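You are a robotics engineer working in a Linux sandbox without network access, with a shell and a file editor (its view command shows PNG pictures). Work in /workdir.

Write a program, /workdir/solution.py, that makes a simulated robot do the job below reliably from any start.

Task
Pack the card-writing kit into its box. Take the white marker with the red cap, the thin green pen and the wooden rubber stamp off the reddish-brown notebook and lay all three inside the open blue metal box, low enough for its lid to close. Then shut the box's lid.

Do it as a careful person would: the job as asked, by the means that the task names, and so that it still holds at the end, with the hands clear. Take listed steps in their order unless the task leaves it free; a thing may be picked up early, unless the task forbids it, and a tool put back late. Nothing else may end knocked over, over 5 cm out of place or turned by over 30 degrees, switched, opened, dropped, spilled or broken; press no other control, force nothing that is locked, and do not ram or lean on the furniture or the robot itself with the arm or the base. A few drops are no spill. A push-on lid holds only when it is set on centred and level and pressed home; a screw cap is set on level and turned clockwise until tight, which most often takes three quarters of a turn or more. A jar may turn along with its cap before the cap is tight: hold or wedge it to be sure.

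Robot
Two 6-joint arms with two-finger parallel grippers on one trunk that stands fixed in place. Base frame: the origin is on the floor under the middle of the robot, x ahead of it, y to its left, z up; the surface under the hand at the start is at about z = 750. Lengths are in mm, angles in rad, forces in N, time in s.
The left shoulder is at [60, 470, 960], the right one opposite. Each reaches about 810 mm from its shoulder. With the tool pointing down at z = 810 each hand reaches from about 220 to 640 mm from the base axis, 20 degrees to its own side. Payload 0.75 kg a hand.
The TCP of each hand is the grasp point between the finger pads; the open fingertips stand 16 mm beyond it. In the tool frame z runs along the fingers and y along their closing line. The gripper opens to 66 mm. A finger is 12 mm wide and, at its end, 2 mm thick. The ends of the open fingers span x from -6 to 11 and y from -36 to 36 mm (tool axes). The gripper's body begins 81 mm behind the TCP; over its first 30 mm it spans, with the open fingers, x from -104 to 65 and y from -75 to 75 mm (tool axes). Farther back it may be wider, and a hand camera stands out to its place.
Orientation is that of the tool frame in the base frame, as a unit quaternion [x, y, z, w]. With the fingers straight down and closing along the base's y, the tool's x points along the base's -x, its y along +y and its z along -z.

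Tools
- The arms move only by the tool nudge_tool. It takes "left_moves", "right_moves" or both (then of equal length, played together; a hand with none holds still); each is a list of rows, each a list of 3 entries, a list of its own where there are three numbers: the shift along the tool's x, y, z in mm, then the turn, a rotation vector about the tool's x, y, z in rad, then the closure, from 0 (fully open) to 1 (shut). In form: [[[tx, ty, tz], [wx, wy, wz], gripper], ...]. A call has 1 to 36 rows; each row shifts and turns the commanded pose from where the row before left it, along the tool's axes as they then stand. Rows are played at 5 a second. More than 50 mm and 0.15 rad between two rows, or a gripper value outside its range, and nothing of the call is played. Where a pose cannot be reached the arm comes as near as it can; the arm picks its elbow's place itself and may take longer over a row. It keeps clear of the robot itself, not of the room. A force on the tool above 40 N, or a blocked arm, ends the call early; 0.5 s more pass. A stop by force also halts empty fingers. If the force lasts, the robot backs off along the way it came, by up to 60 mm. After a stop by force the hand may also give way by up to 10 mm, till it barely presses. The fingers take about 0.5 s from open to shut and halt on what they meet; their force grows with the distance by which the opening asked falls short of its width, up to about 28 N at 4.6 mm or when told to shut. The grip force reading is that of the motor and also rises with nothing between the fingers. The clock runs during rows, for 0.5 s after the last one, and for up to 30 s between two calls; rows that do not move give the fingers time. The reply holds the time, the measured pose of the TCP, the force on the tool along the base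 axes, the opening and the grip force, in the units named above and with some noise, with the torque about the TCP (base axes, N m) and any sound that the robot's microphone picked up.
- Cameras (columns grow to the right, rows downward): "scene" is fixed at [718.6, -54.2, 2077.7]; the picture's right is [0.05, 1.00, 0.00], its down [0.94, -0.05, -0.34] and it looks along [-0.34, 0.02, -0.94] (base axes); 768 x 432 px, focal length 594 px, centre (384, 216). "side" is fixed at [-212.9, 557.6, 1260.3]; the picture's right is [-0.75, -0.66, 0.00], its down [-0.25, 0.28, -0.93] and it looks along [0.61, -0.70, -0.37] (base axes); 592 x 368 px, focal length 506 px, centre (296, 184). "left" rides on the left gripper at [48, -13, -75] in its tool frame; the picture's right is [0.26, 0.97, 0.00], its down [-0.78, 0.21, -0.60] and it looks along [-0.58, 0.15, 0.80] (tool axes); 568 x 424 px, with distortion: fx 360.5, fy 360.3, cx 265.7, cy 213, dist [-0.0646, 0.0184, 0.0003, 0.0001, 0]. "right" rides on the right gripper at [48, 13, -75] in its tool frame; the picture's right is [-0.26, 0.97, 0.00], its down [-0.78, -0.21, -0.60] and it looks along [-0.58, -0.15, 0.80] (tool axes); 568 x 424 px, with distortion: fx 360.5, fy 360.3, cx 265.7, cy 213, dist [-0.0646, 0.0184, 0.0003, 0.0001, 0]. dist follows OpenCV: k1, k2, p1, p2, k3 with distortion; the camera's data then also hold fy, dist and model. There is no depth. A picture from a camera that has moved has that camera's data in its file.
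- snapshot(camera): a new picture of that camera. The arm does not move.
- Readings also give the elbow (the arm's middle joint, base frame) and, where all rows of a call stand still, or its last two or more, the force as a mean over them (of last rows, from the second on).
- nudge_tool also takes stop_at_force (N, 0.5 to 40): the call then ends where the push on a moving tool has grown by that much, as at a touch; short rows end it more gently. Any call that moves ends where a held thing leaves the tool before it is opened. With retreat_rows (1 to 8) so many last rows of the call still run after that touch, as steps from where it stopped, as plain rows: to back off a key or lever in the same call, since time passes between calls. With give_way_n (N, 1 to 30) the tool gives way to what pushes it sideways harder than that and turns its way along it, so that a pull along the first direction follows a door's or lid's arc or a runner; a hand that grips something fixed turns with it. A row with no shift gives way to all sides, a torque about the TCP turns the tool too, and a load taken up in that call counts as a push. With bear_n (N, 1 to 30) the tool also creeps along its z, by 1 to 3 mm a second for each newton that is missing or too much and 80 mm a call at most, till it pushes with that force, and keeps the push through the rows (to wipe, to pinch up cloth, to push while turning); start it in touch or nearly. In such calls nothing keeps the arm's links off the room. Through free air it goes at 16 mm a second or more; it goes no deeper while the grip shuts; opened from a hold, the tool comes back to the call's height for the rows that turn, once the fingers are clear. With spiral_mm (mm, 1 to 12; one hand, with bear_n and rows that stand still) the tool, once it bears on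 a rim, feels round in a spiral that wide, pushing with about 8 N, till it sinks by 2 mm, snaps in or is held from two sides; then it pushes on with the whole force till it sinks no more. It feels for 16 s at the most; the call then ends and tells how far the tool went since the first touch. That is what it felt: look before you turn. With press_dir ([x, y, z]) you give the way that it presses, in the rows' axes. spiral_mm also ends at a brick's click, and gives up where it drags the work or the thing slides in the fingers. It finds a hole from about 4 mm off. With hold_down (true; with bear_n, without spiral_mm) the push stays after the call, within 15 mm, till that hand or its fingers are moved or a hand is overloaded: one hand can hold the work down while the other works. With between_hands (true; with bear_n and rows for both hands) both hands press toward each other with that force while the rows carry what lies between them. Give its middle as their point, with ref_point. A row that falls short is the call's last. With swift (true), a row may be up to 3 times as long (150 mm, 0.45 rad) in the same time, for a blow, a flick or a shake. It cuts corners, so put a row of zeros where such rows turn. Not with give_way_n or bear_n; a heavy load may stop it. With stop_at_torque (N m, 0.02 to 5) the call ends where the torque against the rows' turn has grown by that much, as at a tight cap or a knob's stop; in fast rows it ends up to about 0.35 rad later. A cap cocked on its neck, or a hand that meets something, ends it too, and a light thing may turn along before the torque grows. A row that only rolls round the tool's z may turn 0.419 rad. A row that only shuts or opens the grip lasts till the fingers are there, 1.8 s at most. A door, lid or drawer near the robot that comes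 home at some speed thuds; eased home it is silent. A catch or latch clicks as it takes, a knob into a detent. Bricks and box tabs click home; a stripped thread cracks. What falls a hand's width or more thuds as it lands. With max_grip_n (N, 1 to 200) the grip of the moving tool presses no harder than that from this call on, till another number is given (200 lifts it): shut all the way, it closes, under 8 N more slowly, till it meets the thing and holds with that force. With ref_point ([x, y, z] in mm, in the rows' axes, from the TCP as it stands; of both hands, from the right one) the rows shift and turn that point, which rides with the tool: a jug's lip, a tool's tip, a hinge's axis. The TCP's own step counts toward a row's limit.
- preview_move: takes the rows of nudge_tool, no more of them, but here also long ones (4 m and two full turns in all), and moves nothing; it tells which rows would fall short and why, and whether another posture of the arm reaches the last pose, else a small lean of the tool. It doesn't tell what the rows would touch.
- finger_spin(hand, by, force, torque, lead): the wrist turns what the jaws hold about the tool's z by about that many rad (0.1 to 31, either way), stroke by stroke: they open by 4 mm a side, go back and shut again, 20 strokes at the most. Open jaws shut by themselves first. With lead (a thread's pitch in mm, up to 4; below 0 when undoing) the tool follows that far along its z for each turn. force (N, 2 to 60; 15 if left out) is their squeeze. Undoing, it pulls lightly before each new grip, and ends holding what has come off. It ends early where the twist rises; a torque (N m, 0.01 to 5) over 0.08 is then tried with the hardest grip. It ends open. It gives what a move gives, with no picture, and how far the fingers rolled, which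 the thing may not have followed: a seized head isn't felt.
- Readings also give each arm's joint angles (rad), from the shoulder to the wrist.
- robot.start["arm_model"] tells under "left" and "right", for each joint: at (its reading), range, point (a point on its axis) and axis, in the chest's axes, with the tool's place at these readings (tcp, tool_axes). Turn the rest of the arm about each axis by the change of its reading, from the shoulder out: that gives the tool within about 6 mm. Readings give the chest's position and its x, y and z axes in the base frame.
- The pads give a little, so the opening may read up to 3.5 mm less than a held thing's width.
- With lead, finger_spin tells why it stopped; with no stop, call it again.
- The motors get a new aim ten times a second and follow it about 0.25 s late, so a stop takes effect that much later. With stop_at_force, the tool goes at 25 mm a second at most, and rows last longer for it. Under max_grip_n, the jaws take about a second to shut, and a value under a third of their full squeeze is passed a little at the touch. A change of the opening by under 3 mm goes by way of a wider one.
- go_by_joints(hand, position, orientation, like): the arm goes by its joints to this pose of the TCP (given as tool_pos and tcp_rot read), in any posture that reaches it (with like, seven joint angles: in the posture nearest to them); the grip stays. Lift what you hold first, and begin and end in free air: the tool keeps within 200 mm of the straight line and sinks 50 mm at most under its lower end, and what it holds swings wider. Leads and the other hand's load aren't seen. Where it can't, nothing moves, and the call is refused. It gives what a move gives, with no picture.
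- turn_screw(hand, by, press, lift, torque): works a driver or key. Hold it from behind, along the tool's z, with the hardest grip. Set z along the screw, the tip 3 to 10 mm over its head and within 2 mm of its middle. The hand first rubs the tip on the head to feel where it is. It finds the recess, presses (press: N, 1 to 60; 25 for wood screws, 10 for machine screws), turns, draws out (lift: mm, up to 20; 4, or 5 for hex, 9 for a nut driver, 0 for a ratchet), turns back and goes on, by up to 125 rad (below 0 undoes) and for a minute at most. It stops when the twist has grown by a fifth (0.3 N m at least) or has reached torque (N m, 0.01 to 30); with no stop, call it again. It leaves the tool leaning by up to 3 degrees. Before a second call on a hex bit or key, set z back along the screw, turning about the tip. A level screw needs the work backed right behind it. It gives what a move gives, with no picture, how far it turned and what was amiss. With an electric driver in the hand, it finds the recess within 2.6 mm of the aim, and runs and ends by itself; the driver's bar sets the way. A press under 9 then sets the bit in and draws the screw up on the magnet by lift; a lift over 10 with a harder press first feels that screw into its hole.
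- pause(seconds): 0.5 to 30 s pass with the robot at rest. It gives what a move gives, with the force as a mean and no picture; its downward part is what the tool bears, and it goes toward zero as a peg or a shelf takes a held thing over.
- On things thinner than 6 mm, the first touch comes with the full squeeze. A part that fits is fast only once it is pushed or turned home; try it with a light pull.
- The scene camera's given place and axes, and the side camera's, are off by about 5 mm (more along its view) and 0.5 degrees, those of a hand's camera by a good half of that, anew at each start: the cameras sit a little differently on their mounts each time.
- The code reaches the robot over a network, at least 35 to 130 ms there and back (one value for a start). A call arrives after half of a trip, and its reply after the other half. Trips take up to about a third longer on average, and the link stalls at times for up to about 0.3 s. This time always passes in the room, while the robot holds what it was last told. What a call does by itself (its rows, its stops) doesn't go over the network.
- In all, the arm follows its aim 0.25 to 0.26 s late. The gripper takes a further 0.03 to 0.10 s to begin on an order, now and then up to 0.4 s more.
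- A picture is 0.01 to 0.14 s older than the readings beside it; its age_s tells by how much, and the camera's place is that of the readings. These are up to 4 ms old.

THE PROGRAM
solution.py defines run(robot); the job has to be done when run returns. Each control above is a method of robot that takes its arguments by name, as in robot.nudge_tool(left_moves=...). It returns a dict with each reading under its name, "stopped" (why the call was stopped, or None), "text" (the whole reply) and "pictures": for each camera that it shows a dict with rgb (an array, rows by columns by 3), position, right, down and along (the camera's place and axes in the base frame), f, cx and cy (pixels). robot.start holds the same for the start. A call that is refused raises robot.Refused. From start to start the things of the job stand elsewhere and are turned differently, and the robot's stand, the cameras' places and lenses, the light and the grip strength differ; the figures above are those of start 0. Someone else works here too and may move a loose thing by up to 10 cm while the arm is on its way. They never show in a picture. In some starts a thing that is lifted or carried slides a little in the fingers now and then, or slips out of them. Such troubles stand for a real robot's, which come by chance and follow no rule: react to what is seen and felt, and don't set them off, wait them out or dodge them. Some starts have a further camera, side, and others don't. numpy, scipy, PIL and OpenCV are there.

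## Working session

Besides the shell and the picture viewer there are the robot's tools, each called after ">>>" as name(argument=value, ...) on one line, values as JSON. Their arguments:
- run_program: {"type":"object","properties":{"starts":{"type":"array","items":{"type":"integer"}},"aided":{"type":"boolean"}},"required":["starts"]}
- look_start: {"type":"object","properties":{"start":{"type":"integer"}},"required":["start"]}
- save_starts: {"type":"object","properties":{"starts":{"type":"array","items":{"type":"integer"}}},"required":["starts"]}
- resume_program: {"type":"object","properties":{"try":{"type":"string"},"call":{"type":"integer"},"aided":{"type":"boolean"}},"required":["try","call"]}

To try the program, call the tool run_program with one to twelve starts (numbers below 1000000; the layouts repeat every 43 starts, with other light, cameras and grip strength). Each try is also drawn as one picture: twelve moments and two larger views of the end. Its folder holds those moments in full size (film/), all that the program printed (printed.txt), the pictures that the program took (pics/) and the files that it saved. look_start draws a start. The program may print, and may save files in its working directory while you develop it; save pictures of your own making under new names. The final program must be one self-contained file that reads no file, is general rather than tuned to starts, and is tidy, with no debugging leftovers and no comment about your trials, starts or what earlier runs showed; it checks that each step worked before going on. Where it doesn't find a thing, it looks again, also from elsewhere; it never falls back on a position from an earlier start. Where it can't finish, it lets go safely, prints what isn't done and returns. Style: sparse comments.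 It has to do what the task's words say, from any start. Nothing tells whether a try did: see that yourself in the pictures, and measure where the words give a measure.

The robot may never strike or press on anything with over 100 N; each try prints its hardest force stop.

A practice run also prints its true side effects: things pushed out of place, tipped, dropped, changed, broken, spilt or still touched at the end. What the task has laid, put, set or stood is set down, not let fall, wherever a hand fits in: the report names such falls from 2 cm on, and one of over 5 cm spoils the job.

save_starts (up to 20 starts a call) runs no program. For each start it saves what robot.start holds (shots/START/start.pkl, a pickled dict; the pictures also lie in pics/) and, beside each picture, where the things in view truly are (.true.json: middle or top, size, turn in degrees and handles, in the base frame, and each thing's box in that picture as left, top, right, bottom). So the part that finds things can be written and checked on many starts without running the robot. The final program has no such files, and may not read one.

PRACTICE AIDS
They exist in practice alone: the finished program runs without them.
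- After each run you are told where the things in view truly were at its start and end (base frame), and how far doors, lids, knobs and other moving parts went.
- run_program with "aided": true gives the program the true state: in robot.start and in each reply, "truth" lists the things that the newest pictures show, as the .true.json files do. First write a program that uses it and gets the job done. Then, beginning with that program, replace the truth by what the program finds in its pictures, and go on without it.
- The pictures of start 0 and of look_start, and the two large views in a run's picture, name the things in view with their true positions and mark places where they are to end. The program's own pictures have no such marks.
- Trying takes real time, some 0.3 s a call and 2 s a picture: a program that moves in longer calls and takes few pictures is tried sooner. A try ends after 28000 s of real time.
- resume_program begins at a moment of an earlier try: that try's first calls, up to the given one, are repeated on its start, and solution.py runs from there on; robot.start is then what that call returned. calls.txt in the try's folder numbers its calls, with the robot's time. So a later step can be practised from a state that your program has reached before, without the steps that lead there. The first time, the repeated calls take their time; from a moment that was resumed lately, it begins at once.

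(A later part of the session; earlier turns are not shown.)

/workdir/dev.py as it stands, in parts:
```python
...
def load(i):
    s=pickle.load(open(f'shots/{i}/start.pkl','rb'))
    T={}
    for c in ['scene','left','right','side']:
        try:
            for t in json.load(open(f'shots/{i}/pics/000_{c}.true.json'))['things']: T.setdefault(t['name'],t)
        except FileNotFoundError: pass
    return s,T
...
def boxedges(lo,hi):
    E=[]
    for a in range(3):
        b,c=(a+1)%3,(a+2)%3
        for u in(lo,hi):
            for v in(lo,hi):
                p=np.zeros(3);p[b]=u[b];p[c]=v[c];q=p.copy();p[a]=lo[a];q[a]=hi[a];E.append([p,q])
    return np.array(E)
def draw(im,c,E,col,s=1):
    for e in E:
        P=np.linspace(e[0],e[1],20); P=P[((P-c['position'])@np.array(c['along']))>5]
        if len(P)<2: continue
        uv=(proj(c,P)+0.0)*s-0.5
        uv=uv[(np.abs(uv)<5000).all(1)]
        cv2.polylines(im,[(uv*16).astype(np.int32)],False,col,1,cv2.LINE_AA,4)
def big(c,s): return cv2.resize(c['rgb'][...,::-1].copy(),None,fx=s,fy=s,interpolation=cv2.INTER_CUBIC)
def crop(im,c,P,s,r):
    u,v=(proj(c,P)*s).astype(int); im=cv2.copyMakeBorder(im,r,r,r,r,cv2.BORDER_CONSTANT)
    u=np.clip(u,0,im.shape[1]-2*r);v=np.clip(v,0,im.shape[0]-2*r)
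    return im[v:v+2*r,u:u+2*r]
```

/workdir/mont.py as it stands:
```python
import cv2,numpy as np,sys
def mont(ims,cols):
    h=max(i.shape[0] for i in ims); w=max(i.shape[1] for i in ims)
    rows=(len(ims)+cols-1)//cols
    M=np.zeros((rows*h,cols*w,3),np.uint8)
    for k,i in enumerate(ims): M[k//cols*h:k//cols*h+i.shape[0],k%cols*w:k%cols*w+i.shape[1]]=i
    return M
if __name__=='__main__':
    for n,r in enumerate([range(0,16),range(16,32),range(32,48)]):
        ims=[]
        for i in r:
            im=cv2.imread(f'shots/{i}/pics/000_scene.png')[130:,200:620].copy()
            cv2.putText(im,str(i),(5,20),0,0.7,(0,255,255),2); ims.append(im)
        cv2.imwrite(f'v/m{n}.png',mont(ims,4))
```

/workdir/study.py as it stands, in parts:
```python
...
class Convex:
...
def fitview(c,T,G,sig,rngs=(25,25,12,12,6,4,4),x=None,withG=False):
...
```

>>> run_program(starts=[3,26,34], aided=true)

```text
start 3: the program ran to its end; ended at 61 s after 66 calls; force stops 0; side effects: none; picture: runs/005_start3/film.png
truly, at the start (base frame, mm): marker pen middle [470.0, 190.0, 773.0], turned -90.0 degrees; cash box middle [447.0, -40.0, 776.0], turned -92.0 degrees; rubber stamp middle [340.0, 190.0, 803.0], turned -90.0 degrees; pen middle [410.0, 190.0, 769.0], turned -90.0 degrees; cash box lid middle [577.0, -45.0, 884.0], turned to 105.0 degrees (shut 0.0, open 105.0); notebook middle [400.0, 190.0, 757.0], turned -90.0 degrees; prayer mat case middle [655.0, 339.0, 954.0], turned 21.0 degrees; lemon tart box middle [653.0, 246.0, 887.0], turned 5.0 degrees; white flower sprig middle [713.0, 233.0, 899.0], turned -82.0 degrees; large brocade gift tub middle [330.0, -270.0, 767.0], turned -90.0 degrees; white flower sprig middle [700.0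, 288.0, 892.0], turned -81.0 degrees; leaf sprig middle [711.0, 284.0, 918.0], turned -81.0 degrees; leaf sprig middle [732.0, 224.0, 894.0], turned -81.0 degrees; small brocade gift tub middle [450.0, -270.0, 768.0], turned -90.0 degrees; white flower sprig middle [747.0, 229.0, 901.0], turned -81.0 degrees; shrink film middle [726.0, 288.0, 903.0]
truly, at the end (base frame, mm): marker pen middle [470.0, 190.0, 773.0], turned -90.0 degrees; cash box middle [447.0, -40.0, 776.0], turned -92.0 degrees; rubber stamp middle [340.0, 190.0, 803.0], turned -90.0 degrees; pen middle [410.0, 190.0, 769.0], turned -90.0 degrees; cash box lid middle [577.0, -45.0, 884.0], turned to 105.0 degrees (shut 0.0, open 105.0); brown hamper middle [400.0, 570.0, 812.0], turned -90.0 degrees; notebook middle [400.0, 190.0, 757.0], turned -90.0 degrees; prayer mat case middle [655.0, 339.0, 954.0], turned 21.0 degrees; large brocade gift tub middle [330.0, -270.0, 767.0], turned -90.0 degrees; brown hamper lid middle [400.0, 704.0, 971.0], turned to 110.0 degrees (shut 0.0, open 110.0); lemon tart box middle [653.0, 246.0, 887.0], turned 5.0 degrees; small brocade gift tub middle [450.0, -270.0, 768.0], turned -90.0 degrees; white flower sprig middle [700.0, 288.0, 892.0], turned -81.0 degrees; packed hamper lid middle [718.0, 390.0, 976.0], turned to 109.5 degrees (shut 0.0, open 110.0); lining cloth middle [390.0, -470.0, 756.0]; white flower sprig middle [713.0, 233.0, 899.0], turned -82.0 degrees
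truly, parts that move: cash box lid turns from 0 (shut) to 105 (open) degrees: 105 at the start, 105 to 105 on the way, 105 at the end; heat gun switch slides from 0 (shut) to 21 (open) mm: 0 at the start, 0 to 0 on the way, 0 at the end; packed hamper lid turns from 0 (shut) to 110 (open) degrees: 109.5 at the start, 109.5 to 109.5 on the way, 109.5 at the end; brown hamper lid turns from 0 (shut) to 110 (open) degrees: 110 at the start, 110 to 110 on the way, 110 at the end
w 66.1 0.0 None []
go right [ 417.  -60. 1030.] t 17.1 err [-2.9 -0.2  3.2] [-0.  -0.1  0.7] F [-12.7, -14.0, -6.1] w 66.1 0.1 None []
go right [ 447. -100. 1030.] t 19.5 err [ 1.3  3.2 -4.9] [ 0.   0.6 -0.2] F [9.5, 9.9, 3.8] w 66.1 0.2 None []
go right [ 317.  -60. 1070.] t 22.1 err [ 1.5 -0.8  2.5] [ 0.2 -0.3  0.1] F [-12.8, -18.9, -10.9] w 66.1 0.0 None []
go right [ 260. -300. 1080.] t 24.5 err [ 1.9  3.8 -2.7] [0.2 0.  0.1] F [7.8, 8.3, 4.9] w 66.1 0.1 None []
go left [ 317.  -20. 1070.] t 26.7 err [ 7.9 43.9  2.4] [ 0.2 -0.1  0. ] F [-3.6, 8.2, -2.1] w 65.9 0.0 None []
go left [ 347.   20. 1030.] t 28.5 err [  7.5  40.8 -14.2] [1.8 0.8 0.4] F [17.8, -26.1, 8.2] w 65.9 0.0 None []
go left [ 387.   60. 1040.] t 30.7 err [  7.3  40.8 -14.7] [ 1.5  1.1 -0. ] F [7.7, -9.4, -1.1] w 65.9 0.1 None []
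go left [ 387.   60. 1080.] t 31.7 err [ 5.2 44.6  2.8] [ 0.2 -0.2 -0.2] F [-20.9, 21.2, -14.7] w 65.9 0.0 None []
go left [ 387.   60. 1040.] t 32.9 err [  8.3  42.5 -13.6] [ 1.5  1.2 -0.2] F [20.8, -25.3, 9.9] w 65.9 0.1 None []
go left [ 317.  -60. 1040.] t 36.9 err [ 5.7 45.8 -4.9] [ 1.1  0.1 -0.3] F [-9.3, 18.1, -9.2] w 65.9 0.1 None []
go left [ 317.   10. 1030.] t 39.1 err [  7.5  40.7 -12.3] [1.5 0.9 0.7] F [10.9, -20.7, 4.8] w 65.9 0.1 None []
go left [ 377.   10. 1030.] t 40.1 err [ 4.3 46.1  1.3] [ 0.2 -0.2  0.1] F [-12.6, 18.1, -7.7] w 65.9 0.1 None []
go left [ 317.   10. 1030.] t 41.1 err [ 11.2  40.6 -13.9] [1.6 0.6 0.1] F [11.4, -20.3, 3.9] w 65.9 0.1 None []
go left [ 417.  -20. 1030.] t 42.9 err [ 2.2 46.8  1. ] [ 0.8  0.1 -0.4] F [-15.6, 18.5, -6.9] w 65.9 0.0 None []
go left [ 447.   20. 1030.] t 45.3 err [  7.1  41.2 -10.1] [0.9 0.8 0.4] F [14.5, -15.2, 6.1] w 65.9 0.0 None []
go left [ 317.  -20. 1070.] t 48.2 err [ 8.1 44.4  0.5] [ 0.3 -0.3 -0.2] F [-8.4, 16.3, -7.6] w 65.9 0.0 None []
go left [ 330.  330. 1000.] t 51.3 err [ 9.2 42.  -2.3] [0.2 0.8 0. ] F [14.3, -5.8, 4.4] w 65.9 0.1 None []
go left [ 330.  330. 1000.] t 53.4 err [ 8.7 43.3 -2.4] [-0.2  0.8  0.1] F [10.6, -4.4, 0.8] w 65.9 0.1 None []
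go left [ 330.  330. 1000.] t 55.4 err [ 8.3 43.3 -2.5] [-0.   0.8  0.3] F [10.8, -3.5, 0.0] w 65.9 0.0 None []
go left [ 330.  330. 1000.] t 57.6 err [ 7.8 43.3 -2.6] [0.  0.9 0.3] F [6.8, -3.0, -1.7] w 65.9 0.0 None []
go left [ 330.  330. 1000.] t 59.6 err [ 8.4 43.8 -2.3] [-0.1  0.7  0.5] F [8.9, -1.2, 0.1] w 65.9 0.1 None []
go left [ 330.  330. 1000.] t 60.9 err [ 8.1 43.1 -2.3] [-0.2  0.8 -0.1] F [7.7, -3.3, -1.1] w 0.1 20.3 None []

start 26: the program ran to its end; ended at 60 s after 66 calls; force stops 0; side effects: none; picture: runs/005_start26/film.png
truly, at the start (base frame, mm): marker pen middle [470.0, 140.0, 773.0], turned -90.0 degrees; cash box middle [377.0, -92.0, 776.0], turned -160.0 degrees; rubber stamp middle [340.0, 140.0, 803.0], turned -90.0 degrees; pen middle [410.0, 140.0, 769.0], turned -90.0 degrees; cash box lid middle [421.0, -215.0, 884.0], turned to 105.0 degrees (shut 0.0, open 105.0); notebook middle [400.0, 140.0, 757.0], turned -90.0 degrees; large brocade gift tub middle [330.0, -320.0, 767.0], turned -90.0 degrees; small brocade gift tub middle [450.0, -320.0, 768.0], turned -90.0 degrees; lemon tart box middle [653.0, 196.0, 887.0], turned 5.0 degrees; prayer mat case middle [655.0, 289.0, 954.0], turned 21.0 degrees
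truly, at the end (base frame, mm): marker pen middle [470.0, 140.0, 773.0], turned -90.0 degrees; cash box middle [377.0, -92.0, 776.0], turned -160.0 degrees; rubber stamp middle [340.0, 140.0, 803.0], turned -90.0 degrees; pen middle [410.0, 140.0, 769.0], turned -90.0 degrees; cash box lid middle [421.0, -215.0, 884.0], turned to 105.0 degrees (shut 0.0, open 105.0); brown hamper middle [400.0, 520.0, 812.0], turned -90.0 degrees; large brocade gift tub middle [330.0, -320.0, 767.0], turned -90.0 degrees; prayer mat case middle [655.0, 289.0, 954.0], turned 21.0 degrees; notebook middle [400.0, 140.0, 757.0], turned -90.0 degrees; small brocade gift tub middle [450.0, -320.0, 768.0], turned -90.0 degrees; packed hamper lid middle [718.0, 340.0, 976.0], turned to 109.5 degrees (shut 0.0, open 110.0); lemon tart box middle [653.0, 196.0, 887.0], turned 5.0 degrees; lining cloth middle [390.0, -520.0, 756.0]; white flower sprig middle [713.0, 183.0, 899.0], turned -82.0 degrees; shrink film middle [726.0, 238.0, 903.0]; leaf sprig middle [732.0, 174.0, 894.0], turned -81.0 degrees
truly, parts that move: cash box lid turns from 0 (shut) to 105 (open) degrees: 105 at the start, 105 to 105 on the way, 105 at the end; heat gun switch slides from 0 (shut) to 21 (open) mm: 0 at the start, 0 to 0 on the way, 0 at the end; packed hamper lid turns from 0 (shut) to 110 (open) degrees: 109.5 at the start, 109.5 to 109.5 on the way, 109.5 at the end
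, 0.5] w 66.0 0.0 None []
go right [ 347. -112. 1030.] t 17.7 err [-4.4 -3.1  1.2] [-0.3 -0.4  0.5] F [-9.2, -10.9, -4.1] w 66.0 0.0 None []
go right [ 377. -152. 1030.] t 20.1 err [ 0.5  2.2 -4.4] [ 0.2  0.4 -0. ] F [6.6, 7.9, 3.4] w 66.0 0.1 None []
go right [ 247. -112. 1070.] t 22.7 err [-1.3 -4.   1.4] [ 0.2 -0.6  0.3] F [-7.3, -14.7, -8.7] w 66.0 0.1 None []
go right [ 260. -300. 1080.] t 24.7 err [ 3.1  1.8 -2.9] [-0.1  0.2  0.2] F [9.4, 8.8, 4.8] w 66.0 0.0 None []
go left [ 247.  -72. 1070.] t 26.1 err [ 6.7 65.2  5. ] [0.7 0.1 0. ] F [-4.8, 12.5, -5.5] w 66.0 0.0 None []
go left [ 277.  -32. 1030.] t 27.9 err [  9.7  60.1 -10.3] [1.9 0.8 0.1] F [13.4, -27.6, 8.6] w 66.0 0.1 None []
go left [ 317.    8. 1040.] t 30.1 err [ 11.1  58.4 -10.7] [1.3 1.  0.3] F [15.4, -23.6, 6.8] w 66.0 0.1 None []
go left [ 317.    8. 1080.] t 31.2 err [ 9.1 61.7  0.2] [0.2 0.2 0.2] F [-12.9, 19.3, -13.1] w 66.0 0.1 None []
go left [ 317.    8. 1040.] t 32.2 err [ 10.8  59.7 -10.1] [1.5 1.1 0.2] F [15.1, -23.7, 8.1] w 66.0 0.0 None []
go left [ 247. -112. 1040.] t 36.2 err [ 8.5 66.   3.7] [ 0.4  0.4 -0.2] F [-10.0, 24.4, -9.5] w 66.0 0.0 None []
go left [ 247.  -42. 1030.] t 38.4 err [ 10.4  59.1 -10.9] [1.6 0.5 0.4] F [6.9, -21.9, 5.0] w 66.0 0.1 None []
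go left [ 307.  -42. 1030.] t 39.4 err [ 5.9 66.4  3.1] [ 0.3 -0.   0. ] F [-9.4, 18.1, -7.4] w 66.0 0.0 None []
go left [ 247.  -42. 1030.] t 40.4 err [ 9.6 60.1 -9. ] [ 1.5  0.4 -0.1] F [7.5, -20.7, 4.6] w 66.0 0.1 None []
go left [ 347.  -72. 1030.] t 42.2 err [ 6.5 63.9  3.8] [ 0.6  0.  -0.5] F [-11.5, 18.4, -6.5] w 66.0 0.1 None []
go left [ 377.  -32. 1030.] t 44.6 err [  9.6  59.6 -14. ] [1.4 1.3 0.3] F [14.9, -21.6, 5.7] w 66.0 0.1 None []
go left [ 247.  -72. 1070.] t 47.2 err [10.7 63.6  2.7] [ 0.1 -0.2 -0.3] F [-7.4, 18.3, -8.1] w 66.0 0.0 None []
go left [ 330.  330. 1000.] t 50.8 err [ 9.1 59.3 -2. ] [-0.3  1.  -0.1] F [15.4, -4.5, 4.4] w 66.0 0.1 None []
go left [ 330.  330. 1000.] t 52.9 err [ 9.3 61.  -2.3] [-0.5  1.1  0.2] F [10.6, -2.7, 2.8] w 66.0 0.1 None []
go left [ 330.  330. 1000.] t 54.9 err [ 9.6 61.2 -2.2] [-0.5  1.   0.3] F [1.8, 0.2, -2.8] w 66.0 0.1 None []
go left [ 330.  330. 1000.] t 57.0 err [ 9.5 61.7 -2.3] [-0.4  1.1  0.3] F [3.2, -0.8, -4.6] w 66.0 0.1 None []
go left [ 330.  330. 1000.] t 59.0 err [ 9.4 61.8 -2.2] [-0.5  1.   0.2] F [2.2, 0.5, -2.3] w 66.0 0.1 None []
go left [ 330.  330. 1000.] t 60.3 err [ 9.4 61.6 -2.1] [-0.5  0.9 -0. ] F [3.0, -0.1, -0.9] w 0.1 25.4 None []

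start 34: the program ran to its end; ended at 60 s after 66 calls; force stops 0; side effects: none; picture: runs/005_start34/film.png
truly, at the start (base frame, mm): marker pen middle [420.0, 140.0, 773.0], turned -90.0 degrees; cash box middle [357.0, -83.0, 776.0], turned -176.0 degrees; rubber stamp middle [290.0, 140.0, 803.0], turned -90.0 degrees; pen middle [360.0, 140.0, 769.0], turned -90.0 degrees; cash box lid middle [365.0, -213.0, 884.0], turned to 105.0 degrees (shut 0.0, open 105.0); notebook middle [350.0, 140.0, 757.0], turned -90.0 degrees; large brocade gift tub middle [280.0, -320.0, 767.0], turned -90.0 degrees; small brocade gift tub middle [400.0, -320.0, 768.0], turned -90.0 degrees; prayer mat case middle [605.0, 289.0, 954.0], turned 21.0 degrees; lemon tart box middle [603.0, 196.0, 887.0], turned 5.0 degrees; white flower sprig middle [663.0, 183.0, 899.0], turned -82.0 degrees; white flower sprig middle [650.0, 239.0, 892.0], turned -81.0 degrees; leaf sprig middle [661.0, 234.0, 918.0], turned -81.0 degrees
truly, at the end (base frame, mm): marker pen middle [420.0, 140.0, 773.0], turned -90.0 degrees; cash box middle [357.0, -83.0, 776.0], turned -176.0 degrees; rubber stamp middle [290.0, 140.0, 803.0], turned -90.0 degrees; pen middle [360.0, 140.0, 769.0], turned -90.0 degrees; cash box lid middle [365.0, -213.0, 884.0], turned to 105.0 degrees (shut 0.0, open 105.0); brown hamper middle [350.0, 520.0, 812.0], turned -90.0 degrees; prayer mat case middle [605.0, 289.0, 954.0], turned 21.0 degrees; large brocade gift tub middle [280.0, -320.0, 767.0], turned -90.0 degrees; packed hamper lid middle [668.0, 340.0, 976.0], turned to 109.5 degrees (shut 0.0, open 110.0); small brocade gift tub middle [400.0, -320.0, 768.0], turned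 -90.0 degrees; lemon tart box middle [603.0, 196.0, 887.0], turned 5.0 degrees; notebook middle [350.0, 140.0, 757.0], turned -90.0 degrees; white flower sprig middle [663.0, 183.0, 899.0], turned -82.0 degrees; shrink film middle [676.0, 239.0, 903.0]; leaf sprig middle [682.0, 174.0, 894.0], turned -81.0 degrees; lining cloth middle [340.0, -520.0, 756.0]
truly, parts that move: cash box lid turns from 0 (shut) to 105 (open) degrees: 105 at the start, 105 to 105 on the way, 105 at the end; heat gun switch slides from 0 (shut) to 21 (open) mm: 0 at the start, 0 to 0 on the way, 0 at the end; packed hamper lid turns from 0 (shut) to 110 (open) degrees: 109.5 at the start, 109.5 to 109.5 on the way, 109.5 at the end
.2] F [6.6, 13.3, 0.9] w 66.2 0.0 None []
go right [ 327. -103. 1030.] t 17.2 err [-3.  -2.6  1.4] [-0.1 -0.3  0.3] F [-8.1, -10.0, -2.7] w 66.2 0.1 None []
go right [ 357. -143. 1030.] t 19.6 err [ 0.5  3.2 -8.9] [-0.5  0.7 -0.2] F [9.6, 13.0, 1.2] w 66.2 0.0 None []
go right [ 227. -103. 1070.] t 22.2 err [ 0.2 -3.3  1.8] [ 0.3 -0.8  0.2] F [-4.7, -13.6, -8.8] w 66.2 0.0 None []
go right [ 260. -300. 1080.] t 24.3 err [ 3.3  4.2 -4.5] [0.1 0.1 0.1] F [8.8, 8.1, 4.0] w 66.2 0.0 None []
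go left [ 227.  -63. 1070.] t 26.1 err [16.1 55.7 16. ] [-0.2 -0.3  0. ] F [1.0, -1.1, 2.7] w 66.2 0.0 None []
go left [ 257.  -23. 1030.] t 27.9 err [15.2 50.6 -0.6] [1.6 0.5 0.1] F [11.7, -26.3, 8.3] w 66.2 0.1 None []
go left [ 297.   17. 1040.] t 30.1 err [15.8 51.8 -0.3] [1.3 0.8 0.3] F [6.1, -11.7, -0.5] w 66.2 0.2 None []
go left [ 297.   17. 1080.] t 31.1 err [13.2 55.8 10.7] [0.1 0.1 0.2] F [-13.0, 18.9, -13.5] w 66.2 0.0 None []
go left [ 297.   17. 1040.] t 32.1 err [15.5 52.4  1.4] [1.4 0.9 0.3] F [13.7, -21.7, 8.8] w 66.2 0.1 None []
go left [ 227. -103. 1040.] t 36.1 err [15.5 57.4 13.9] [ 0.  -0.2 -0.2] F [-7.9, 24.7, -11.8] w 66.2 0.0 None []
go left [ 227.  -33. 1030.] t 38.3 err [16.  52.4  0.3] [1.3 0.6 0.5] F [6.0, -19.3, 5.6] w 66.2 0.1 None []
go left [ 287.  -33. 1030.] t 39.3 err [11.7 57.4 13.7] [-0.  -0.1 -0.1] F [-8.4, 16.6, -6.4] w 66.2 0.1 None []
go left [ 227.  -33. 1030.] t 40.4 err [16.3 51.3  0.1] [ 1.3  0.3 -0.2] F [6.0, -21.7, 4.8] w 66.2 0.2 None []
go left [ 327.  -63. 1030.] t 42.2 err [12.1 58.3 13.7] [ 0.5 -0.  -0.3] F [-10.5, 18.0, -7.0] w 66.2 0.1 None []
go left [ 357.  -23. 1030.] t 44.6 err [16.9 51.5 -2.7] [1.2 1.3 0.3] F [14.7, -19.1, 4.7] w 66.2 0.1 None []
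go left [ 227.  -63. 1070.] t 47.3 err [15.8 54.9 15.6] [-0.2 -0.3 -0.3] F [-3.8, 9.7, -3.5] w 66.2 0.1 None []
go left [ 330.  330. 1000.] t 50.8 err [17.4 52.   8.3] [-0.2  1.  -0.1] F [14.5, -4.1, 5.5] w 66.2 0.1 None []
go left [ 330.  330. 1000.] t 52.9 err [17.  53.5  7.3] [-0.5  0.9 -0. ] F [11.4, -4.6, 1.4] w 66.2 0.1 None []
go left [ 330.  330. 1000.] t 54.9 err [16.8 54.5  7.3] [-0.5  1.   0.3] F [6.5, -2.7, -0.6] w 66.2 0.0 None []
go left [ 330.  330. 1000.] t 57.0 err [16.6 54.6  7.4] [-0.4  1.   0.3] F [9.2, -4.1, 2.6] w 66.2 0.1 None []
go left [ 330.  330. 1000.] t 59.1 err [16.6 54.7  7.6] [-0.5  1.   0.1] F [3.4, -1.9, -2.6] w 66.2 0.2 None []
go left [ 330.  330. 1000.] t 60.4 err [16.6 54.7  7.7] [-0.5  1.  -0. ] F [5.0, -1.5, -0.6] w 0.0 25.4 None []
```

```bash
cd /workdir; head -5 runs/005_start26/printed.txt | cut -c1-250; cat > t4.py <<'E'
from study import *
np.set_printoptions(precision=1,suppress=True,linewidth=200)
L=pickle.load(open('runs/005_start26/log.pkl','rb'))
print(load(26)[0]['left_tool_pos'])
for c,p,r,t in L[:7]: print(r['left_tool_pos'],r['right_tool_pos'],r['left_force'])
print(L[0][2]['text'][-400:])
E
python3 t4.py
```

```text
go right [ 247. -112. 1070.] t 1.4 err [-1.  -2.8  7. ] [ 0.5 -0.6  0.2] F [0.7, 0.6, 7.8] w 66.0 0.1 None []
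go right [ 277. -152. 1030.] t 3.4 err [-1.7  1.8 -7.4] [-0.9  0.5 -0.1] F [9.2, 15.4, 4.9] w 66.0 0.1 None []
go right [ 317. -192. 1040.] t 5.6 err [ -0.3   2.  -10.6] [-1.   0.8  0. ] F [6.6, 8.1, -3.7] w 66.0 0.0 None []
go right [ 317. -192. 1080.] t 6.7 err [  0.2  -0.3 -11.4] [-1.1  1.1  0.2] F [0.6, 1.5, -7.4] w 66.0 0.0 None []
go right [ 317. -192. 1040.] t 7.7 err [ 0.8  0.5 -5.2] [-0.8  0.8  0.2] F [11.1, 12.5, 4.0] w 66.0 0.0 None []
[273.0, 98.6, 1075.7]
[273.0, 98.6, 1075.7] [246.0, -114.8, 1077.0] [-1.5, 2.0, -2.6]
[273.0, 98.7, 1075.8] [275.3, -150.2, 1022.6] [-1.4, 1.8, -2.1]
[273.0, 98.7, 1075.8] [316.7, -190.0, 1029.4] [-2.2, 2.1, -2.4]
[273.0, 98.7, 1075.8] [317.2, -192.3, 1068.6] [-1.0, 1.5, -1.5]
[273.0, 98.7, 1075.8] [317.8, -191.5, 1034.8] [-1.3, 2.1, -1.8]
[272.9, 98.7, 1075.8] [245.8, -75.3, 1041.0] [0.4, 0.6, -1.0]
[272.9, 98.7, 1075.8] [248.5, -140.7, 1023.5] [-0.3, 1.2, -1.7]
2, 1.0, 0.004, 0.005]
right_force: [0.7, 0.6, 7.8]
right_torque: [-0.35, 0.26, 0.01]
right_grip_width: 66.0
right_gripper_force: 0.1
right_joint angles: [1.091, 0.136, 0.0, 1.342, -0.003, 1.649, 1.086]
right_elbow: [104.8, -381.7, 1246.1]
right joints allow a turn about the tool's z of: [1.92, -4.014]
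chest position: [0.0, 0.1, 960.0]
chest axes: [[1.0, 0.0, 0.0], [0.0, 1.0, 0.0], [0.0, 0.0, 1.0]]
```

```bash
cd /workdir; sed -n 6,15p runs/005_start26/printed.txt | cut -c1-250; cat > t4.py <<'E'
from study import *
np.set_printoptions(precision=1,suppress=True,linewidth=200)
L=pickle.load(open('runs/005_start26/log.pkl','rb'))
for c,p,r,t in L[6:14]: print(r['left_tool_pos'],r['right_tool_pos'],r['left_force'],r['left_joint angles'],r['right_joint angles'],len(r['text']))
for k in (9,12): print([l for l in L[k][2]['text'].split('\n') if ':' not in l or l.split(':')[0] not in L[k][2]])
E
python3 t4.py
```

```text
go right [ 247.  -72. 1040.] t 11.7 err [-1.2 -3.3  1. ] [ 0.1 -0.1  0.3] F [-5.7, -13.2, -4.6] w 66.0 0.0 None []
go right [ 247. -142. 1030.] t 13.9 err [ 1.5  1.3 -6.5] [-0.7  0.4 -0.6] F [7.2, 13.5, 4.0] w 66.0 0.0 None []
go right [ 307. -142. 1030.] t 14.9 err [-3.8 -4.7  2.6] [ 0.1 -0.3  0.1] F [-8.2, -10.9, -4.1] w 66.0 0.1 None []
go right [ 247. -142. 1030.] t 15.9 err [ 1.8 -0.1 -3.9] [-0.4  0.1 -0.2] F [7.4, 13.7, 0.5] w 66.0 0.0 None []
go right [ 347. -112. 1030.] t 17.7 err [-4.4 -3.1  1.2] [-0.3 -0.4  0.5] F [-9.2, -10.9, -4.1] w 66.0 0.0 None []
go right [ 377. -152. 1030.] t 20.1 err [ 0.5  2.2 -4.4] [ 0.2  0.4 -0. ] F [6.6, 7.9, 3.4] w 66.0 0.1 None []
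go right [ 247. -112. 1070.] t 22.7 err [-1.3 -4.   1.4] [ 0.2 -0.6  0.3] F [-7.3, -14.7, -8.7] w 66.0 0.1 None []
go right [ 260. -300. 1080.] t 24.7 err [ 3.1  1.8 -2.9] [-0.1  0.2  0.2] F [9.4, 8.8, 4.8] w 66.0 0.0 None []
go left [ 247.  -72. 1070.] t 26.1 err [ 6.7 65.2  5. ] [0.7 0.1 0. ] F [-4.8, 12.5, -5.5] w 66.0 0.0 None []
go left [ 277.  -32. 1030.] t 27.9 err [  9.7  60.1 -10.3] [1.9 0.8 0.1] F [13.4, -27.6, 8.6] w 66.0 0.1 None []
[272.9, 98.7, 1075.8] [248.5, -140.7, 1023.5] [-0.3, 1.2, -1.7] [1.051, 0.257, 0.0, 1.178, 0.0, 1.721, 1.047] [1.159, -0.098, 0.0, 1.845, -0.227, 1.138, 0.71] 766
[272.9, 98.7, 1075.8] [303.2, -146.7, 1032.6] [-1.2, 1.9, -1.4] [1.051, 0.257, 0.0, 1.178, 0.0, 1.721, 1.047] [1.005, -0.047, 0.0, 1.761, -0.182, 1.121, 0.534] 769
[272.9, 98.7, 1075.8] [248.8, -142.1, 1026.1] [0.0, 1.2, -0.7] [1.051, 0.257, 0.0, 1.178, -0.002, 1.721, 1.047] [1.155, -0.108, 0.0, 1.848, -0.227, 1.133, 0.7] 763
[272.9, 98.7, 1075.8] [342.6, -115.1, 1031.2] [-1.0, 1.1, -1.5] [1.051, 0.257, 0.0, 1.178, -0.002, 1.721, 1.047] [0.866, 0.047, 0.0, 1.672, 0.087, 0.993, 0.822] 770
[272.9, 98.8, 1075.8] [377.5, -149.8, 1025.6] [-0.3, 1.6, -0.7] [1.051, 0.257, 0.0, 1.178, -0.002, 1.721, 1.047] [0.73, 0.051, 0.0, 1.686, 0.162, 0.998, -0.377] 765
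[272.9, 98.8, 1075.8] [245.7, -116.0, 1071.4] [-0.4, 1.2, -0.3] [1.051, 0.257, 0.0, 1.178, -0.002, 1.721, 1.047] [1.091, 0.134, 0.0, 1.363, -0.007, 1.637, 1.086] 769
[253.7, -6.8, 1075.0] [263.0, -298.9, 1077.3] [-4.8, 12.5, -5.5] [1.185, 0.789, 0.0, 0.274, 0.0, 2.091, 1.183] [0.698, -0.305, 0.0, 1.833, 0.003, 1.618, 0.695] 881
[286.7, 28.1, 1019.7] [262.8, -299.1, 1077.2] [13.4, -27.6, 8.6] [1.098, 0.541, 0.0, 0.92, -0.002, 1.716, 0.4] [0.696, -0.307, 0.0, 1.834, 0.003, 1.618, 0.695] 760
[]
[]
```

```bash
cd /workdir; cat > t5.py <<'E'
from study import *
import sys
np.set_printoptions(precision=1,suppress=True,linewidth=200)
G=np.load('G.npy')
def fk(m,q):
    R=np.eye(3);t=np.zeros(3)
    for a,p,d in zip(m['axis'],m['point'],np.array(q)-m['at']):
        r=Rot.from_rotvec(np.array(a)*d).as_matrix();p=np.array(p)
        t=t+R@(p-r@p);R=R@r
    return R@m['tcp']+t+[0,0,960],R@np.array(m['tool_axes']).T
D=[]
for st in(3,26,34):
    L=pickle.load(open(f'runs/005_start{st}/log.pkl','rb'));s,T=load(st)
    for h in('right','left'):
        rows=[]
        for k,c,r,t in [(h,s['pictures'][h],s,0)]+L:
            if k!=h:continue
            c=dict(c);c['pivot']=np.array(r[h+'_tool_pos'])
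            o=fitview(c,T,G,SIGH*2,rngs=(35,35,25,25,12,12,6,4,4))
            q=np.array(r[h+'_joint angles']);p,R=fk(s['arm_model'][h],q)
            J=[]
            for j in(0,1,3,4,5,6):
                p2,R2=fk(s['arm_model'][h],q+np.eye(7)[j]*1e-4);J.append(np.r_[p2-p,Rot.from_matrix(R2@R.T).as_rotvec()]/1e-4)
            J=np.array(J).T;u=[1,1,1,57.3,57.3,57.3]
            print(st,h[0],o['x']*u,'sd',o['sd']*u,o['n'],round(o['rms'],1),'dq',np.degrees(np.linalg.solve(J,o['x'])),'q',np.degrees(q[[0,1,3,4,5,6]]).round().astype(int))
            D.append((st,h,o['x'],o['sd'],J,R,q,o['rms']))
pickle.dump(D,open('D.pkl','wb'))
E
python3 t5.py | grep -v '^34'
```

```text
3 r [-6.1  1.7 -0.4  0.5  0.3 -1.2] sd [2.2 2.4 1.6 0.3 0.4 0.3] 166 0.6 dq [ 0.5 -0.6  1.   0.5 -0.6  1.8] q [ 61  20  59   0 101  61]
3 r [-2.  -0.7 -0.   0.9  1.  -1.1] sd [2.  1.8 1.2 0.2 0.4 0.2] 222 0.4 dq [-0.4 -0.7  1.2  1.3 -0.7  1. ] q [ 58  27  49   0 103  58]
3 r [-0.9  2.7  3.1  0.2  1.5 -1.9] sd [1.1 0.9 1.1 0.2 0.3 0.1] 205 0.4 dq [-0.3  1.  -2.2  1.4  1.9  1.7] q [52 24 65  0 93 12]
3 r [-1.8 -0.1 -1.   0.7  0.7 -1.4] sd [0.8 0.7 0.9 0.2 0.2 0.1] 245 0.4 dq [-0.3 -0.3  0.7  1.  -0.4  1.2] q [ 45  23  65   0  94 -45]
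3 r [-2.  -0.2 -0.4  0.6  0.7 -1.2] sd [1.  0.9 1.1 0.2 0.2 0.1] 242 0.3 dq [-0.3 -0.4  0.7  1.  -0.3  1.2] q [ 45  23  55   0 102 -45]
3 r [-2.2 -0.9 -0.6  0.8  0.6 -1.4] sd [0.9 0.7 0.9 0.2 0.2 0.1] 242 0.3 dq [-0.3 -0.6  1.1  1.  -0.6  1.1] q [ 45  23  63   0  95 -45]
3 r [-2.  -0.6 -0.2  1.   1.1 -1.3] sd [1.8 1.7 1.5 0.2 0.4 0.2] 198 0.3 dq [-0.3 -0.6  1.   1.2 -0.8  1. ] q [60 23 65  0 78 80]
3 r [-3.4 -1.6 -3.5  1.2  0.7 -1.4] sd [1.3 1.2 1.2 0.2 0.3 0.2] 190 0.3 dq [-0.1 -0.8  1.7  0.7 -1.3  1.6] q [ 60   9  88 -10  67  33]
3 r [-3.6 -1.5 -3.8  1.4  0.6 -1.2] sd [1.1 1.2 1.1 0.2 0.3 0.2] 234 0.3 dq [-0.1 -1.   2.2  0.9 -1.8  1.4] q [54 14 80 -8 68 25]
3 r [-3.5 -1.6 -3.6  1.2  0.6 -1.4] sd [1.3 1.2 1.2 0.2 0.3 0.2] 193 0.4 dq [-0.  -0.8  1.8  0.7 -1.5  1.6] q [ 60   9  87 -10  67  32]
3 r [-0.7  1.3  0.3  1.1  1.5 -1.5] sd [1.9 1.7 0.9 0.3 0.5 0.2] 181 0.4 dq [-0.3  0.2 -0.3  1.3  0.2  1.4] q [47 20 71  6 64 45]
3 r [-3.3 -1.7  0.   1.4  0.9 -1.5] sd [1.1 1.  0.9 0.2 0.2 0.1] 157 0.3 dq [-0.3 -1.1  1.9  1.2 -1.2  1.1] q [ 41  20  72   9  64 -21]
3 r [-2.1 -0.3 -0.5  0.9  0.8 -1.1] sd [2.  1.7 1.2 0.2 0.4 0.2] 213 0.5 dq [-0.3 -0.8  1.4  1.2 -0.9  1.1] q [ 58  28  48   0 104  58]
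3 l [ 17.3 -17.6  -6.4   4.7  -0.6   0.2] sd [9.7 6.  2.3 1.  1.6 0.3] 72 0.2 dq [ 2.4  6.7 -7.4 -4.   3.4  2.3] q [40  6 80  0 95 40]
3 l [-6.6 -1.7 -7.1  1.  -3.8 -0.1] sd [1.7 0.9 0.8 0.1 0.3 0.1] 256 0.4 dq [  2.2 -34.   69.2  -4.3 -36.4   0. ] q [ 59  46  14   0 120  59]
3 l [ 6.5 -8.5  0.9  2.1 -1.6 -0.1] sd [1.4 1.  1.1 0.2 0.4 0.1] 220 0.5 dq [ 0.9  4.  -7.  -2.5  3.8  0.5] q [54 33 50  0 99 15]
3 l [-0.5 -0.9 -7.1  0.8 -2.9 -0.3] sd [1.5 0.9 1.1 0.2 0.4 0.1] 208 0.5 dq [ 1.2 -1.6  4.  -2.7 -3.8  0.5] q [ 48  31  51   0 100 -42]
3 l [-1.  -1.7 -6.7  0.9 -2.7  0.1] sd [1.6 1.1 1.  0.2 0.3 0.2] 220 0.4 dq [ 1.3 -2.3  5.5 -2.8 -4.3  0.5] q [ 48  33  37   0 110 -42]
3 l [ 0.3 -0.4 -6.4  0.8 -2.6 -0.3] sd [1.6 0.9 1.2 0.2 0.4 0.1] 209 0.5 dq [ 1.  -1.3  3.4 -2.4 -3.3  0.3] q [ 48  32  51   0 100 -43]
3 l [-6.9 -1.7 -7.8  1.3 -4.6 -1.2] sd [1.4 1.1 1.1 0.2 0.3 0.1] 193 0.5 dq [ 2.5 -1.9  5.  -4.9 -4.1  0.6] q [62 31 51 -1 84 81]
3 l [ 4.  -8.1 -0.8  1.4 -2.8 -0.8] sd [1.1 1.2 1.1 0.2 0.3 0.2] 240 0.4 dq [ 1.3  1.7 -2.  -3.3  0.3  0.7] q [ 62  17  78 -11  71  35]
3 l [ 2.1 -9.9  0.2  2.2 -2.8 -0.2] sd [1.7 1.6 1.2 0.3 0.4 0.3] 162 0.6 dq [ 1.9  2.2 -3.1 -4.   1.4  1.6] q [56 21 69 -9 72 27]
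3 l [ 4.  -7.7 -1.2  1.4 -2.9 -0.9] sd [1.1 1.2 1.1 0.2 0.3 0.2] 234 0.4 dq [ 1.3  1.6 -1.7 -3.4  0.1  0.7] q [ 62  17  77 -11  70  34]
3 l [ 3.5 -5.7 -3.4  2.1 -2.6 -0.3] sd [2.1 1.1 0.8 0.2 0.5 0.2] 162 0.4 dq [ 1.3  1.5 -2.  -3.7  0.3  0.9] q [50 27 60  5 69 48]
3 l [-0.5 -5.7 -3.1  1.8 -2.7 -0.3] sd [1.3 0.8 0.9 0.2 0.2 0.2] 140 0.4 dq [ 1.7  0.3 -0.  -3.7 -1.2  1.2] q [ 44  27  62   7  68 -17]
3 l [-5.6 -1.8 -7.1  1.  -3.8 -0.2] sd [1.7 0.9 0.8 0.1 0.3 0.1] 253 0.3 dq [  2.1 -11.4  23.6  -4.2 -13.3   0.1] q [ 59  44  19  -1 117  59]
26 r [ 4.8 -1.3  1.2 -2.9 -2.6 -1.2] sd [1.  1.1 0.9 0.2 0.2 0.2] 162 0.2 dq [ 1.3  0.9 -1.4 -3.9  1.1  1.9] q [ 50   8  73   0 100  50]
26 r [ 2.1 -3.3  1.1 -2.2 -3.4 -0.8] sd [0.9 1.3 0.7 0.2 0.2 0.2] 191 0.3 dq [ 1.5 -0.1 -0.  -4.1  0.5  1.9] q [63  8 77  0 94 62]
26 r [ 1.  -1.5  1.6 -3.1 -4.  -0.7] sd [0.7 1.1 0.5 0.2 0.2 0.1] 211 0.6 dq [ 2.3  0.1 -0.4 -5.   0.7  3.6] q [56  6 90  0 85 16]
26 r [ 6.8 -0.6  4.1 -3.3 -2.9 -0.5] sd [0.9 0.5 0.8 0.1 0.2 0.1] 204 0.2 dq [ 1.5  1.  -2.1 -4.3  1.5  2.3] q [ 47   5  90   0  87 -43]
26 r [ 6.9 -0.1  2.5 -3.3 -2.8 -0.9] sd [1.1 0.6 0.9 0.1 0.2 0.1] 223 0.2 dq [ 1.5  1.3 -2.1 -4.3  1.3  2.2] q [ 47   5  83   0  94 -43]
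26 r [ 7.1 -0.7  5.  -3.3 -2.9 -0.5] sd [0.9 0.5 0.9 0.1 0.2 0.1] 210 0.2 dq [ 1.4  1.1 -2.4 -4.4  1.8  2.3] q [ 47   5  89   0  87 -43]
26 r [ 2.3 -2.5 -0.2 -1.9 -2.7 -0.4] sd [1.1 0.9 1.  0.1 0.2 0.1] 218 0.4 dq [ 1.2  0.1 -0.2 -3.8  0.7  1.9] q [65  5 89 -1 71 85]
26 r [ 6.  -0.8  3.6 -1.5 -2.8 -0.1] sd [0.9 0.8 0.6 0.1 0.2 0.1] 178 0.3 dq [ 0.8  0.4 -0.8 -3.5  0.9  1.4] q [ 66  -6 106 -13  65  41]
26 r [ 2.8 -1.   3.2 -2.  -2.6  0.1] sd [2.9 1.3 0.9 0.2 0.5 0.2] 126 0.1 dq [ 1.3  0.2 -0.6 -3.8  0.9  1.7] q [ 58  -3 101 -10  64  31]
26 r [ 8.2 -0.4  4.  -1.5 -2.7 -0.1] sd [1.2 0.9 0.7 0.1 0.2 0.1] 177 0.3 dq [ 0.5  0.6 -1.1 -3.4  0.9  0.9] q [ 66  -6 106 -13  65  40]
26 r [-0.4 -1.1 -1.4 -2.8 -2.1  0.1] sd [2.9 0.9 1.3 0.2 0.7 0.2] 144 0.4 dq [ 1.6  0.2 -0.4 -4.4  0.7  2.4] q [50  3 96  5 57 47]
26 r [-1.6 -0.2 -1.9 -2.8 -2.2 -0.3] sd [2.4 0.5 0.8 0.1 0.4 0.1] 157 0.2 dq [ 1.9 -0.2  0.2 -5.  -0.3  3.3] q [ 42   3  97   9  57 -22]
26 r [ 2.8 -3.6  0.6 -2.  -3.7 -0.4] sd [0.9 1.3 0.7 0.2 0.2 0.2] 187 0.4 dq [ 1.5 -0.3  0.4 -4.2  0.   1.6] q [63  8 78  0 94 62]
26 l [-12.8  -5.   -1.6  -3.5  -0.1   0.3] sd [2.5 2.  1.7 0.3 0.5 0.2] 152 0.1 dq [ 1.  -2.9  4.5  1.7 -4.7  1.6] q [60 15 68  0 98 60]
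26 l [-8.2 -9.5 17.2 -6.1 -0.4  0. ] sd [1.4 1.4 0.9 0.2 0.3 0.1] 266 0.3 dq [  0.5  -9.8  15.5   2.2 -11.5   1.6] q [ 68  45  16   0 120  68]
26 l [-11.8  -1.1  -0.8  -3.5  -0.    0.6] sd [1.4 1.  1.1 0.1 0.3 0.1] 213 0.3 dq [ 0.6 -4.3  7.4  1.6 -6.2  1.4] q [63 31 53  0 98 23]
26 l [-3.8 -0.5  1.7 -3.4  0.3  1. ] sd [1.6 1.8 1.7 0.4 0.2 0.2] 183 0.4 dq [-0.5 -2.8  4.3  2.1 -4.1  0.8] q [ 56  28  57   0  97 -33]
26 l [-4.7 -3.9  3.2 -2.6  0.2  0.8] sd [2.1 2.6 1.7 0.5 0.3 0.2] 198 0.5 dq [ 0.  -1.8  2.3  1.7 -2.6  1.3] q [ 56  28  46   0 106 -34]
26 l [-3.1 -2.1  3.4 -3.1  0.3  0.8] sd [1.7 1.7 1.5 0.4 0.3 0.2] 164 0.3 dq [-0.4 -2.1  2.7  2.  -3.   0.6] q [ 56  28  56   0  98 -34]
26 l [-10.   -9.1   3.   -2.8   1.2   0.4] sd [1.4 1.2 1.4 0.2 0.3 0.1] 198 0.4 dq [ 0.7 -0.7  0.9  1.7 -2.4  1.5] q [70 31 49 -2 86 90]
26 l [-10.2  -2.9   1.9  -3.3   1.5   0.2] sd [1.3 1.2 1.  0.1 0.3 0.2] 224 0.3 dq [ 0.3 -1.9  2.5  2.1 -3.1  1.2] q [ 72  18  76 -14  73  44]
26 l [-11.3  -0.9   1.7  -3.4   0.9  -0.1] sd [1.6 1.5 1.1 0.2 0.3 0.2] 197 0.3 dq [ 0.4 -2.8  4.1  2.  -3.9  1.2] q [ 65  19  71 -12  74  36]
26 l [-8.3 -2.4  1.9 -3.2  1.5  0.2] sd [1.3 1.2 1.  0.1 0.3 0.2] 238 0.3 dq [ 0.1 -1.8  2.4  2.1 -3.   0.9] q [ 72  17  76 -14  73  44]
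26 l [-11.4  -2.2   3.8  -3.3   0.1   0.4] sd [2.7 1.7 1.4 0.3 0.6 0.2] 161 0.3 dq [ 0.7 -3.   4.9  1.4 -4.6  1.2] q [58 24 64  1 67 57]
26 l [-8.5 -4.   4.3 -2.7 -0.3  1.9] sd [1.6 1.9 2.3 0.6 0.3 0.3] 163 0.3 dq [ 0.9 -2.2  3.2  0.4 -3.5  2.7] q [52 23 69  4 65 -8]
26 l [-7.8 -8.7 13.1 -5.5 -0.2  0. ] sd [1.4 1.3 0.9 0.2 0.3 0.1] 255 0.3 dq [  0.4  -8.6  14.    2.2 -10.6   1.5] q [ 68  44  18   0 118  67]
```

```bash
cd /workdir; cat > t6.py <<'E'
from dev import *
L=pickle.load(open('runs/005_start34/log.pkl','rb'))
ims=[]
B=[([-6,-37,-10],[11,37,16]),([-20,-56,-81],[25,56,-45]),([-25,-76,-100],[40,76,-81]),([-108,-24,-128],[-55,24,-82]),([35,-30,-112],[66,4,-78]),([-60,-30,-165],[30,30,-100]),([-50,-35,-220],[22,35,-165])]
for k,c,r,t in L:
    if k!='side':continue
    p=np.array(r['left_tool_pos']);R=Rot.from_quat(r['left_tcp_rot']).as_matrix()
    S=3;im=big(c,S);im=(255*(im/255.)**.6).astype(np.uint8)
    for lo,hi in B: draw(im,c,boxedges(lo,hi)@R.T+p,(0,255,255),S)
    ims.append(crop(im,c,p+[0,0,90],S,280))
cv2.imwrite('v/a.png',mont(ims,3))
E
python3 t6.py
```

```text
(no output)
```

View /workdir/v/a.png

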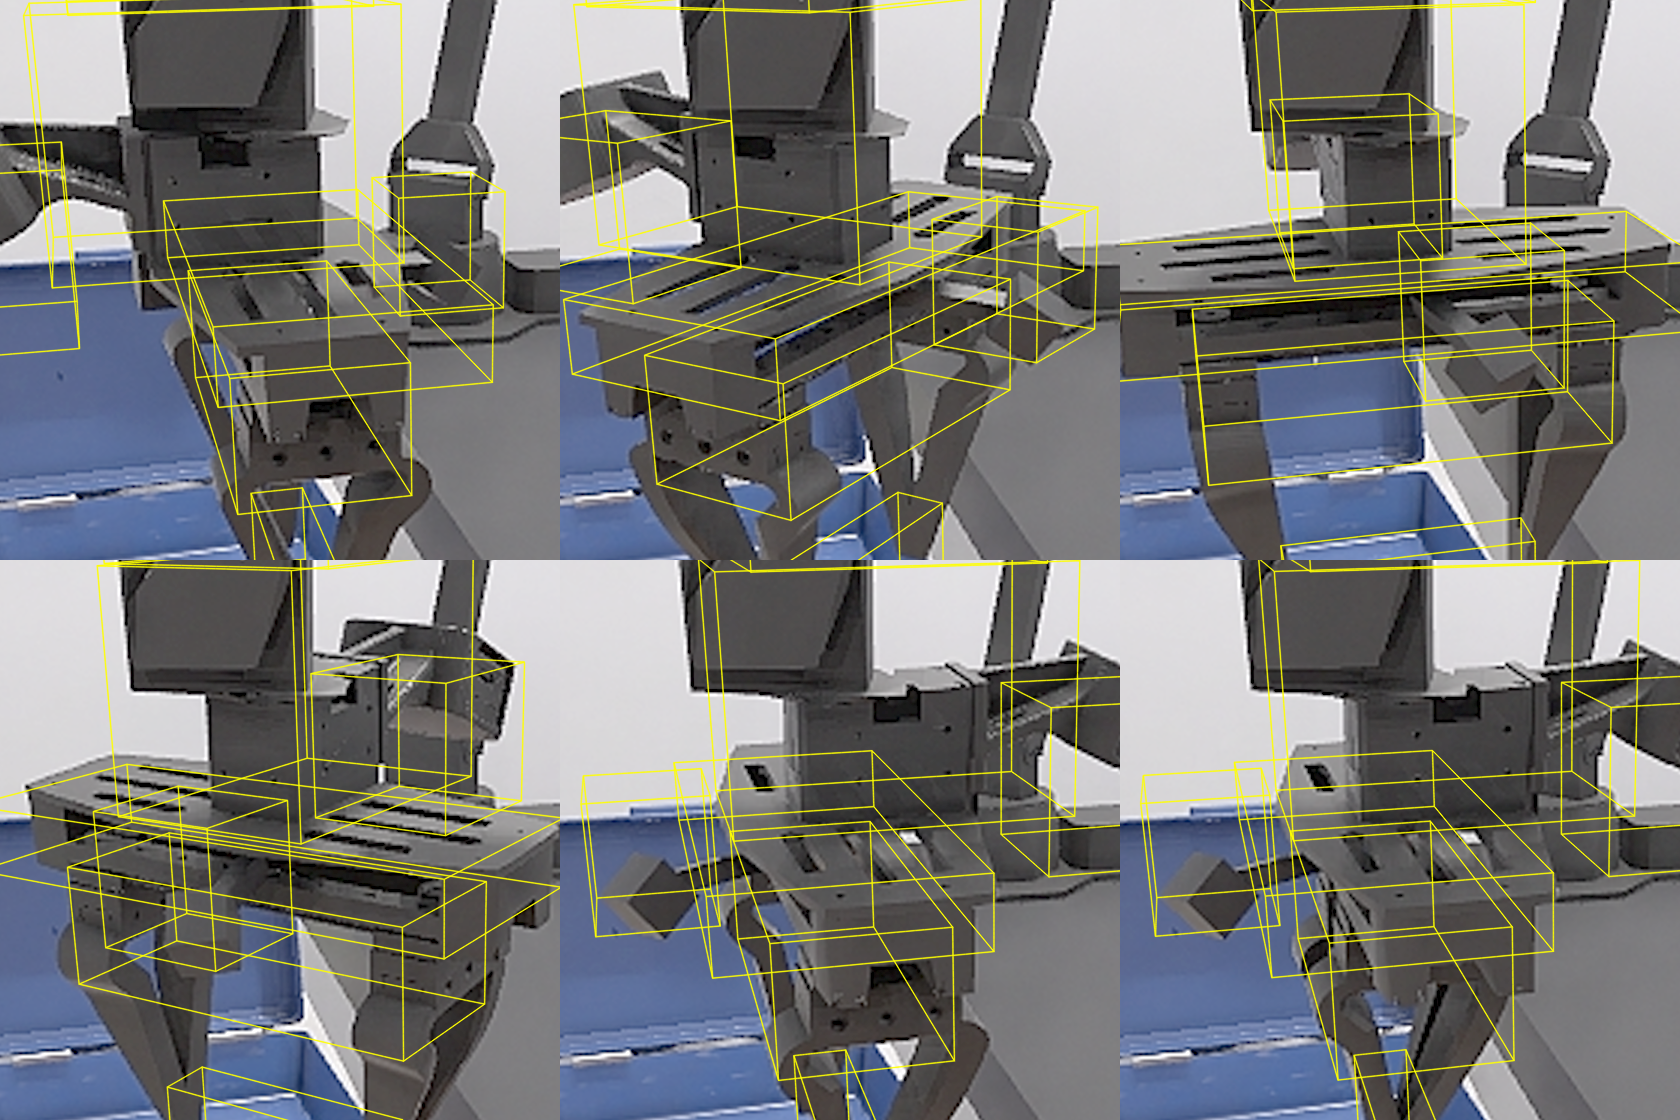

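```bash
cd /workdir; cat > t6.py <<'E'
from dev import *
from study import Convex
ims=[]
def bx(lo,hi): return np.unique(boxedges(lo,hi).reshape(-1,3),axis=0)
def finger(w):
    out=[]
    for s in(1,-1):
        V=[[x,s*(w/2+y),z] for z,x0,x1,y1 in[(16,-3,9,2.5),(-50,-28,29,23),(-75,-22,24,23)] for x in(x0,x1) for y in(0,y1)]
        out.append(np.array(V,float))
    return out
B=[bx(*b) for b in [([-26,-75,-98],[28,75,-74]),([-110,-24,-140],[-56,24,-82]),([-60,-18,-135],[22,18,-95]),([28,-26,-96],[66,0,-70]),([-30,-30,-215],[30,30,-130])]]+finger(66)
for st,ks in((3,(0,2,4)),(26,(0,2,4))):
  L=[l for l in pickle.load(open(f'runs/005_start{st}/log.pkl','rb')) if l[0]=='side']
  for k in ks:
    k,c,r,t=L[k]
    p=np.array(r['left_tool_pos']);R=Rot.from_quat(r['left_tcp_rot']).as_matrix()
    S=1.7;im=big(c,S);im=(255*(im/255.)**.6).astype(np.uint8)
    for V in B:
        C=Convex(V@R.T+p);draw(im,c,C.V[C.E[:,:2]],(0,255,255),S)
    ims.append(crop(im,c,p+[0,0,90],S,280))
cv2.imwrite('v/a.png',mont(ims,3))
E
python3 t6.py
```

```text
(no output)
```

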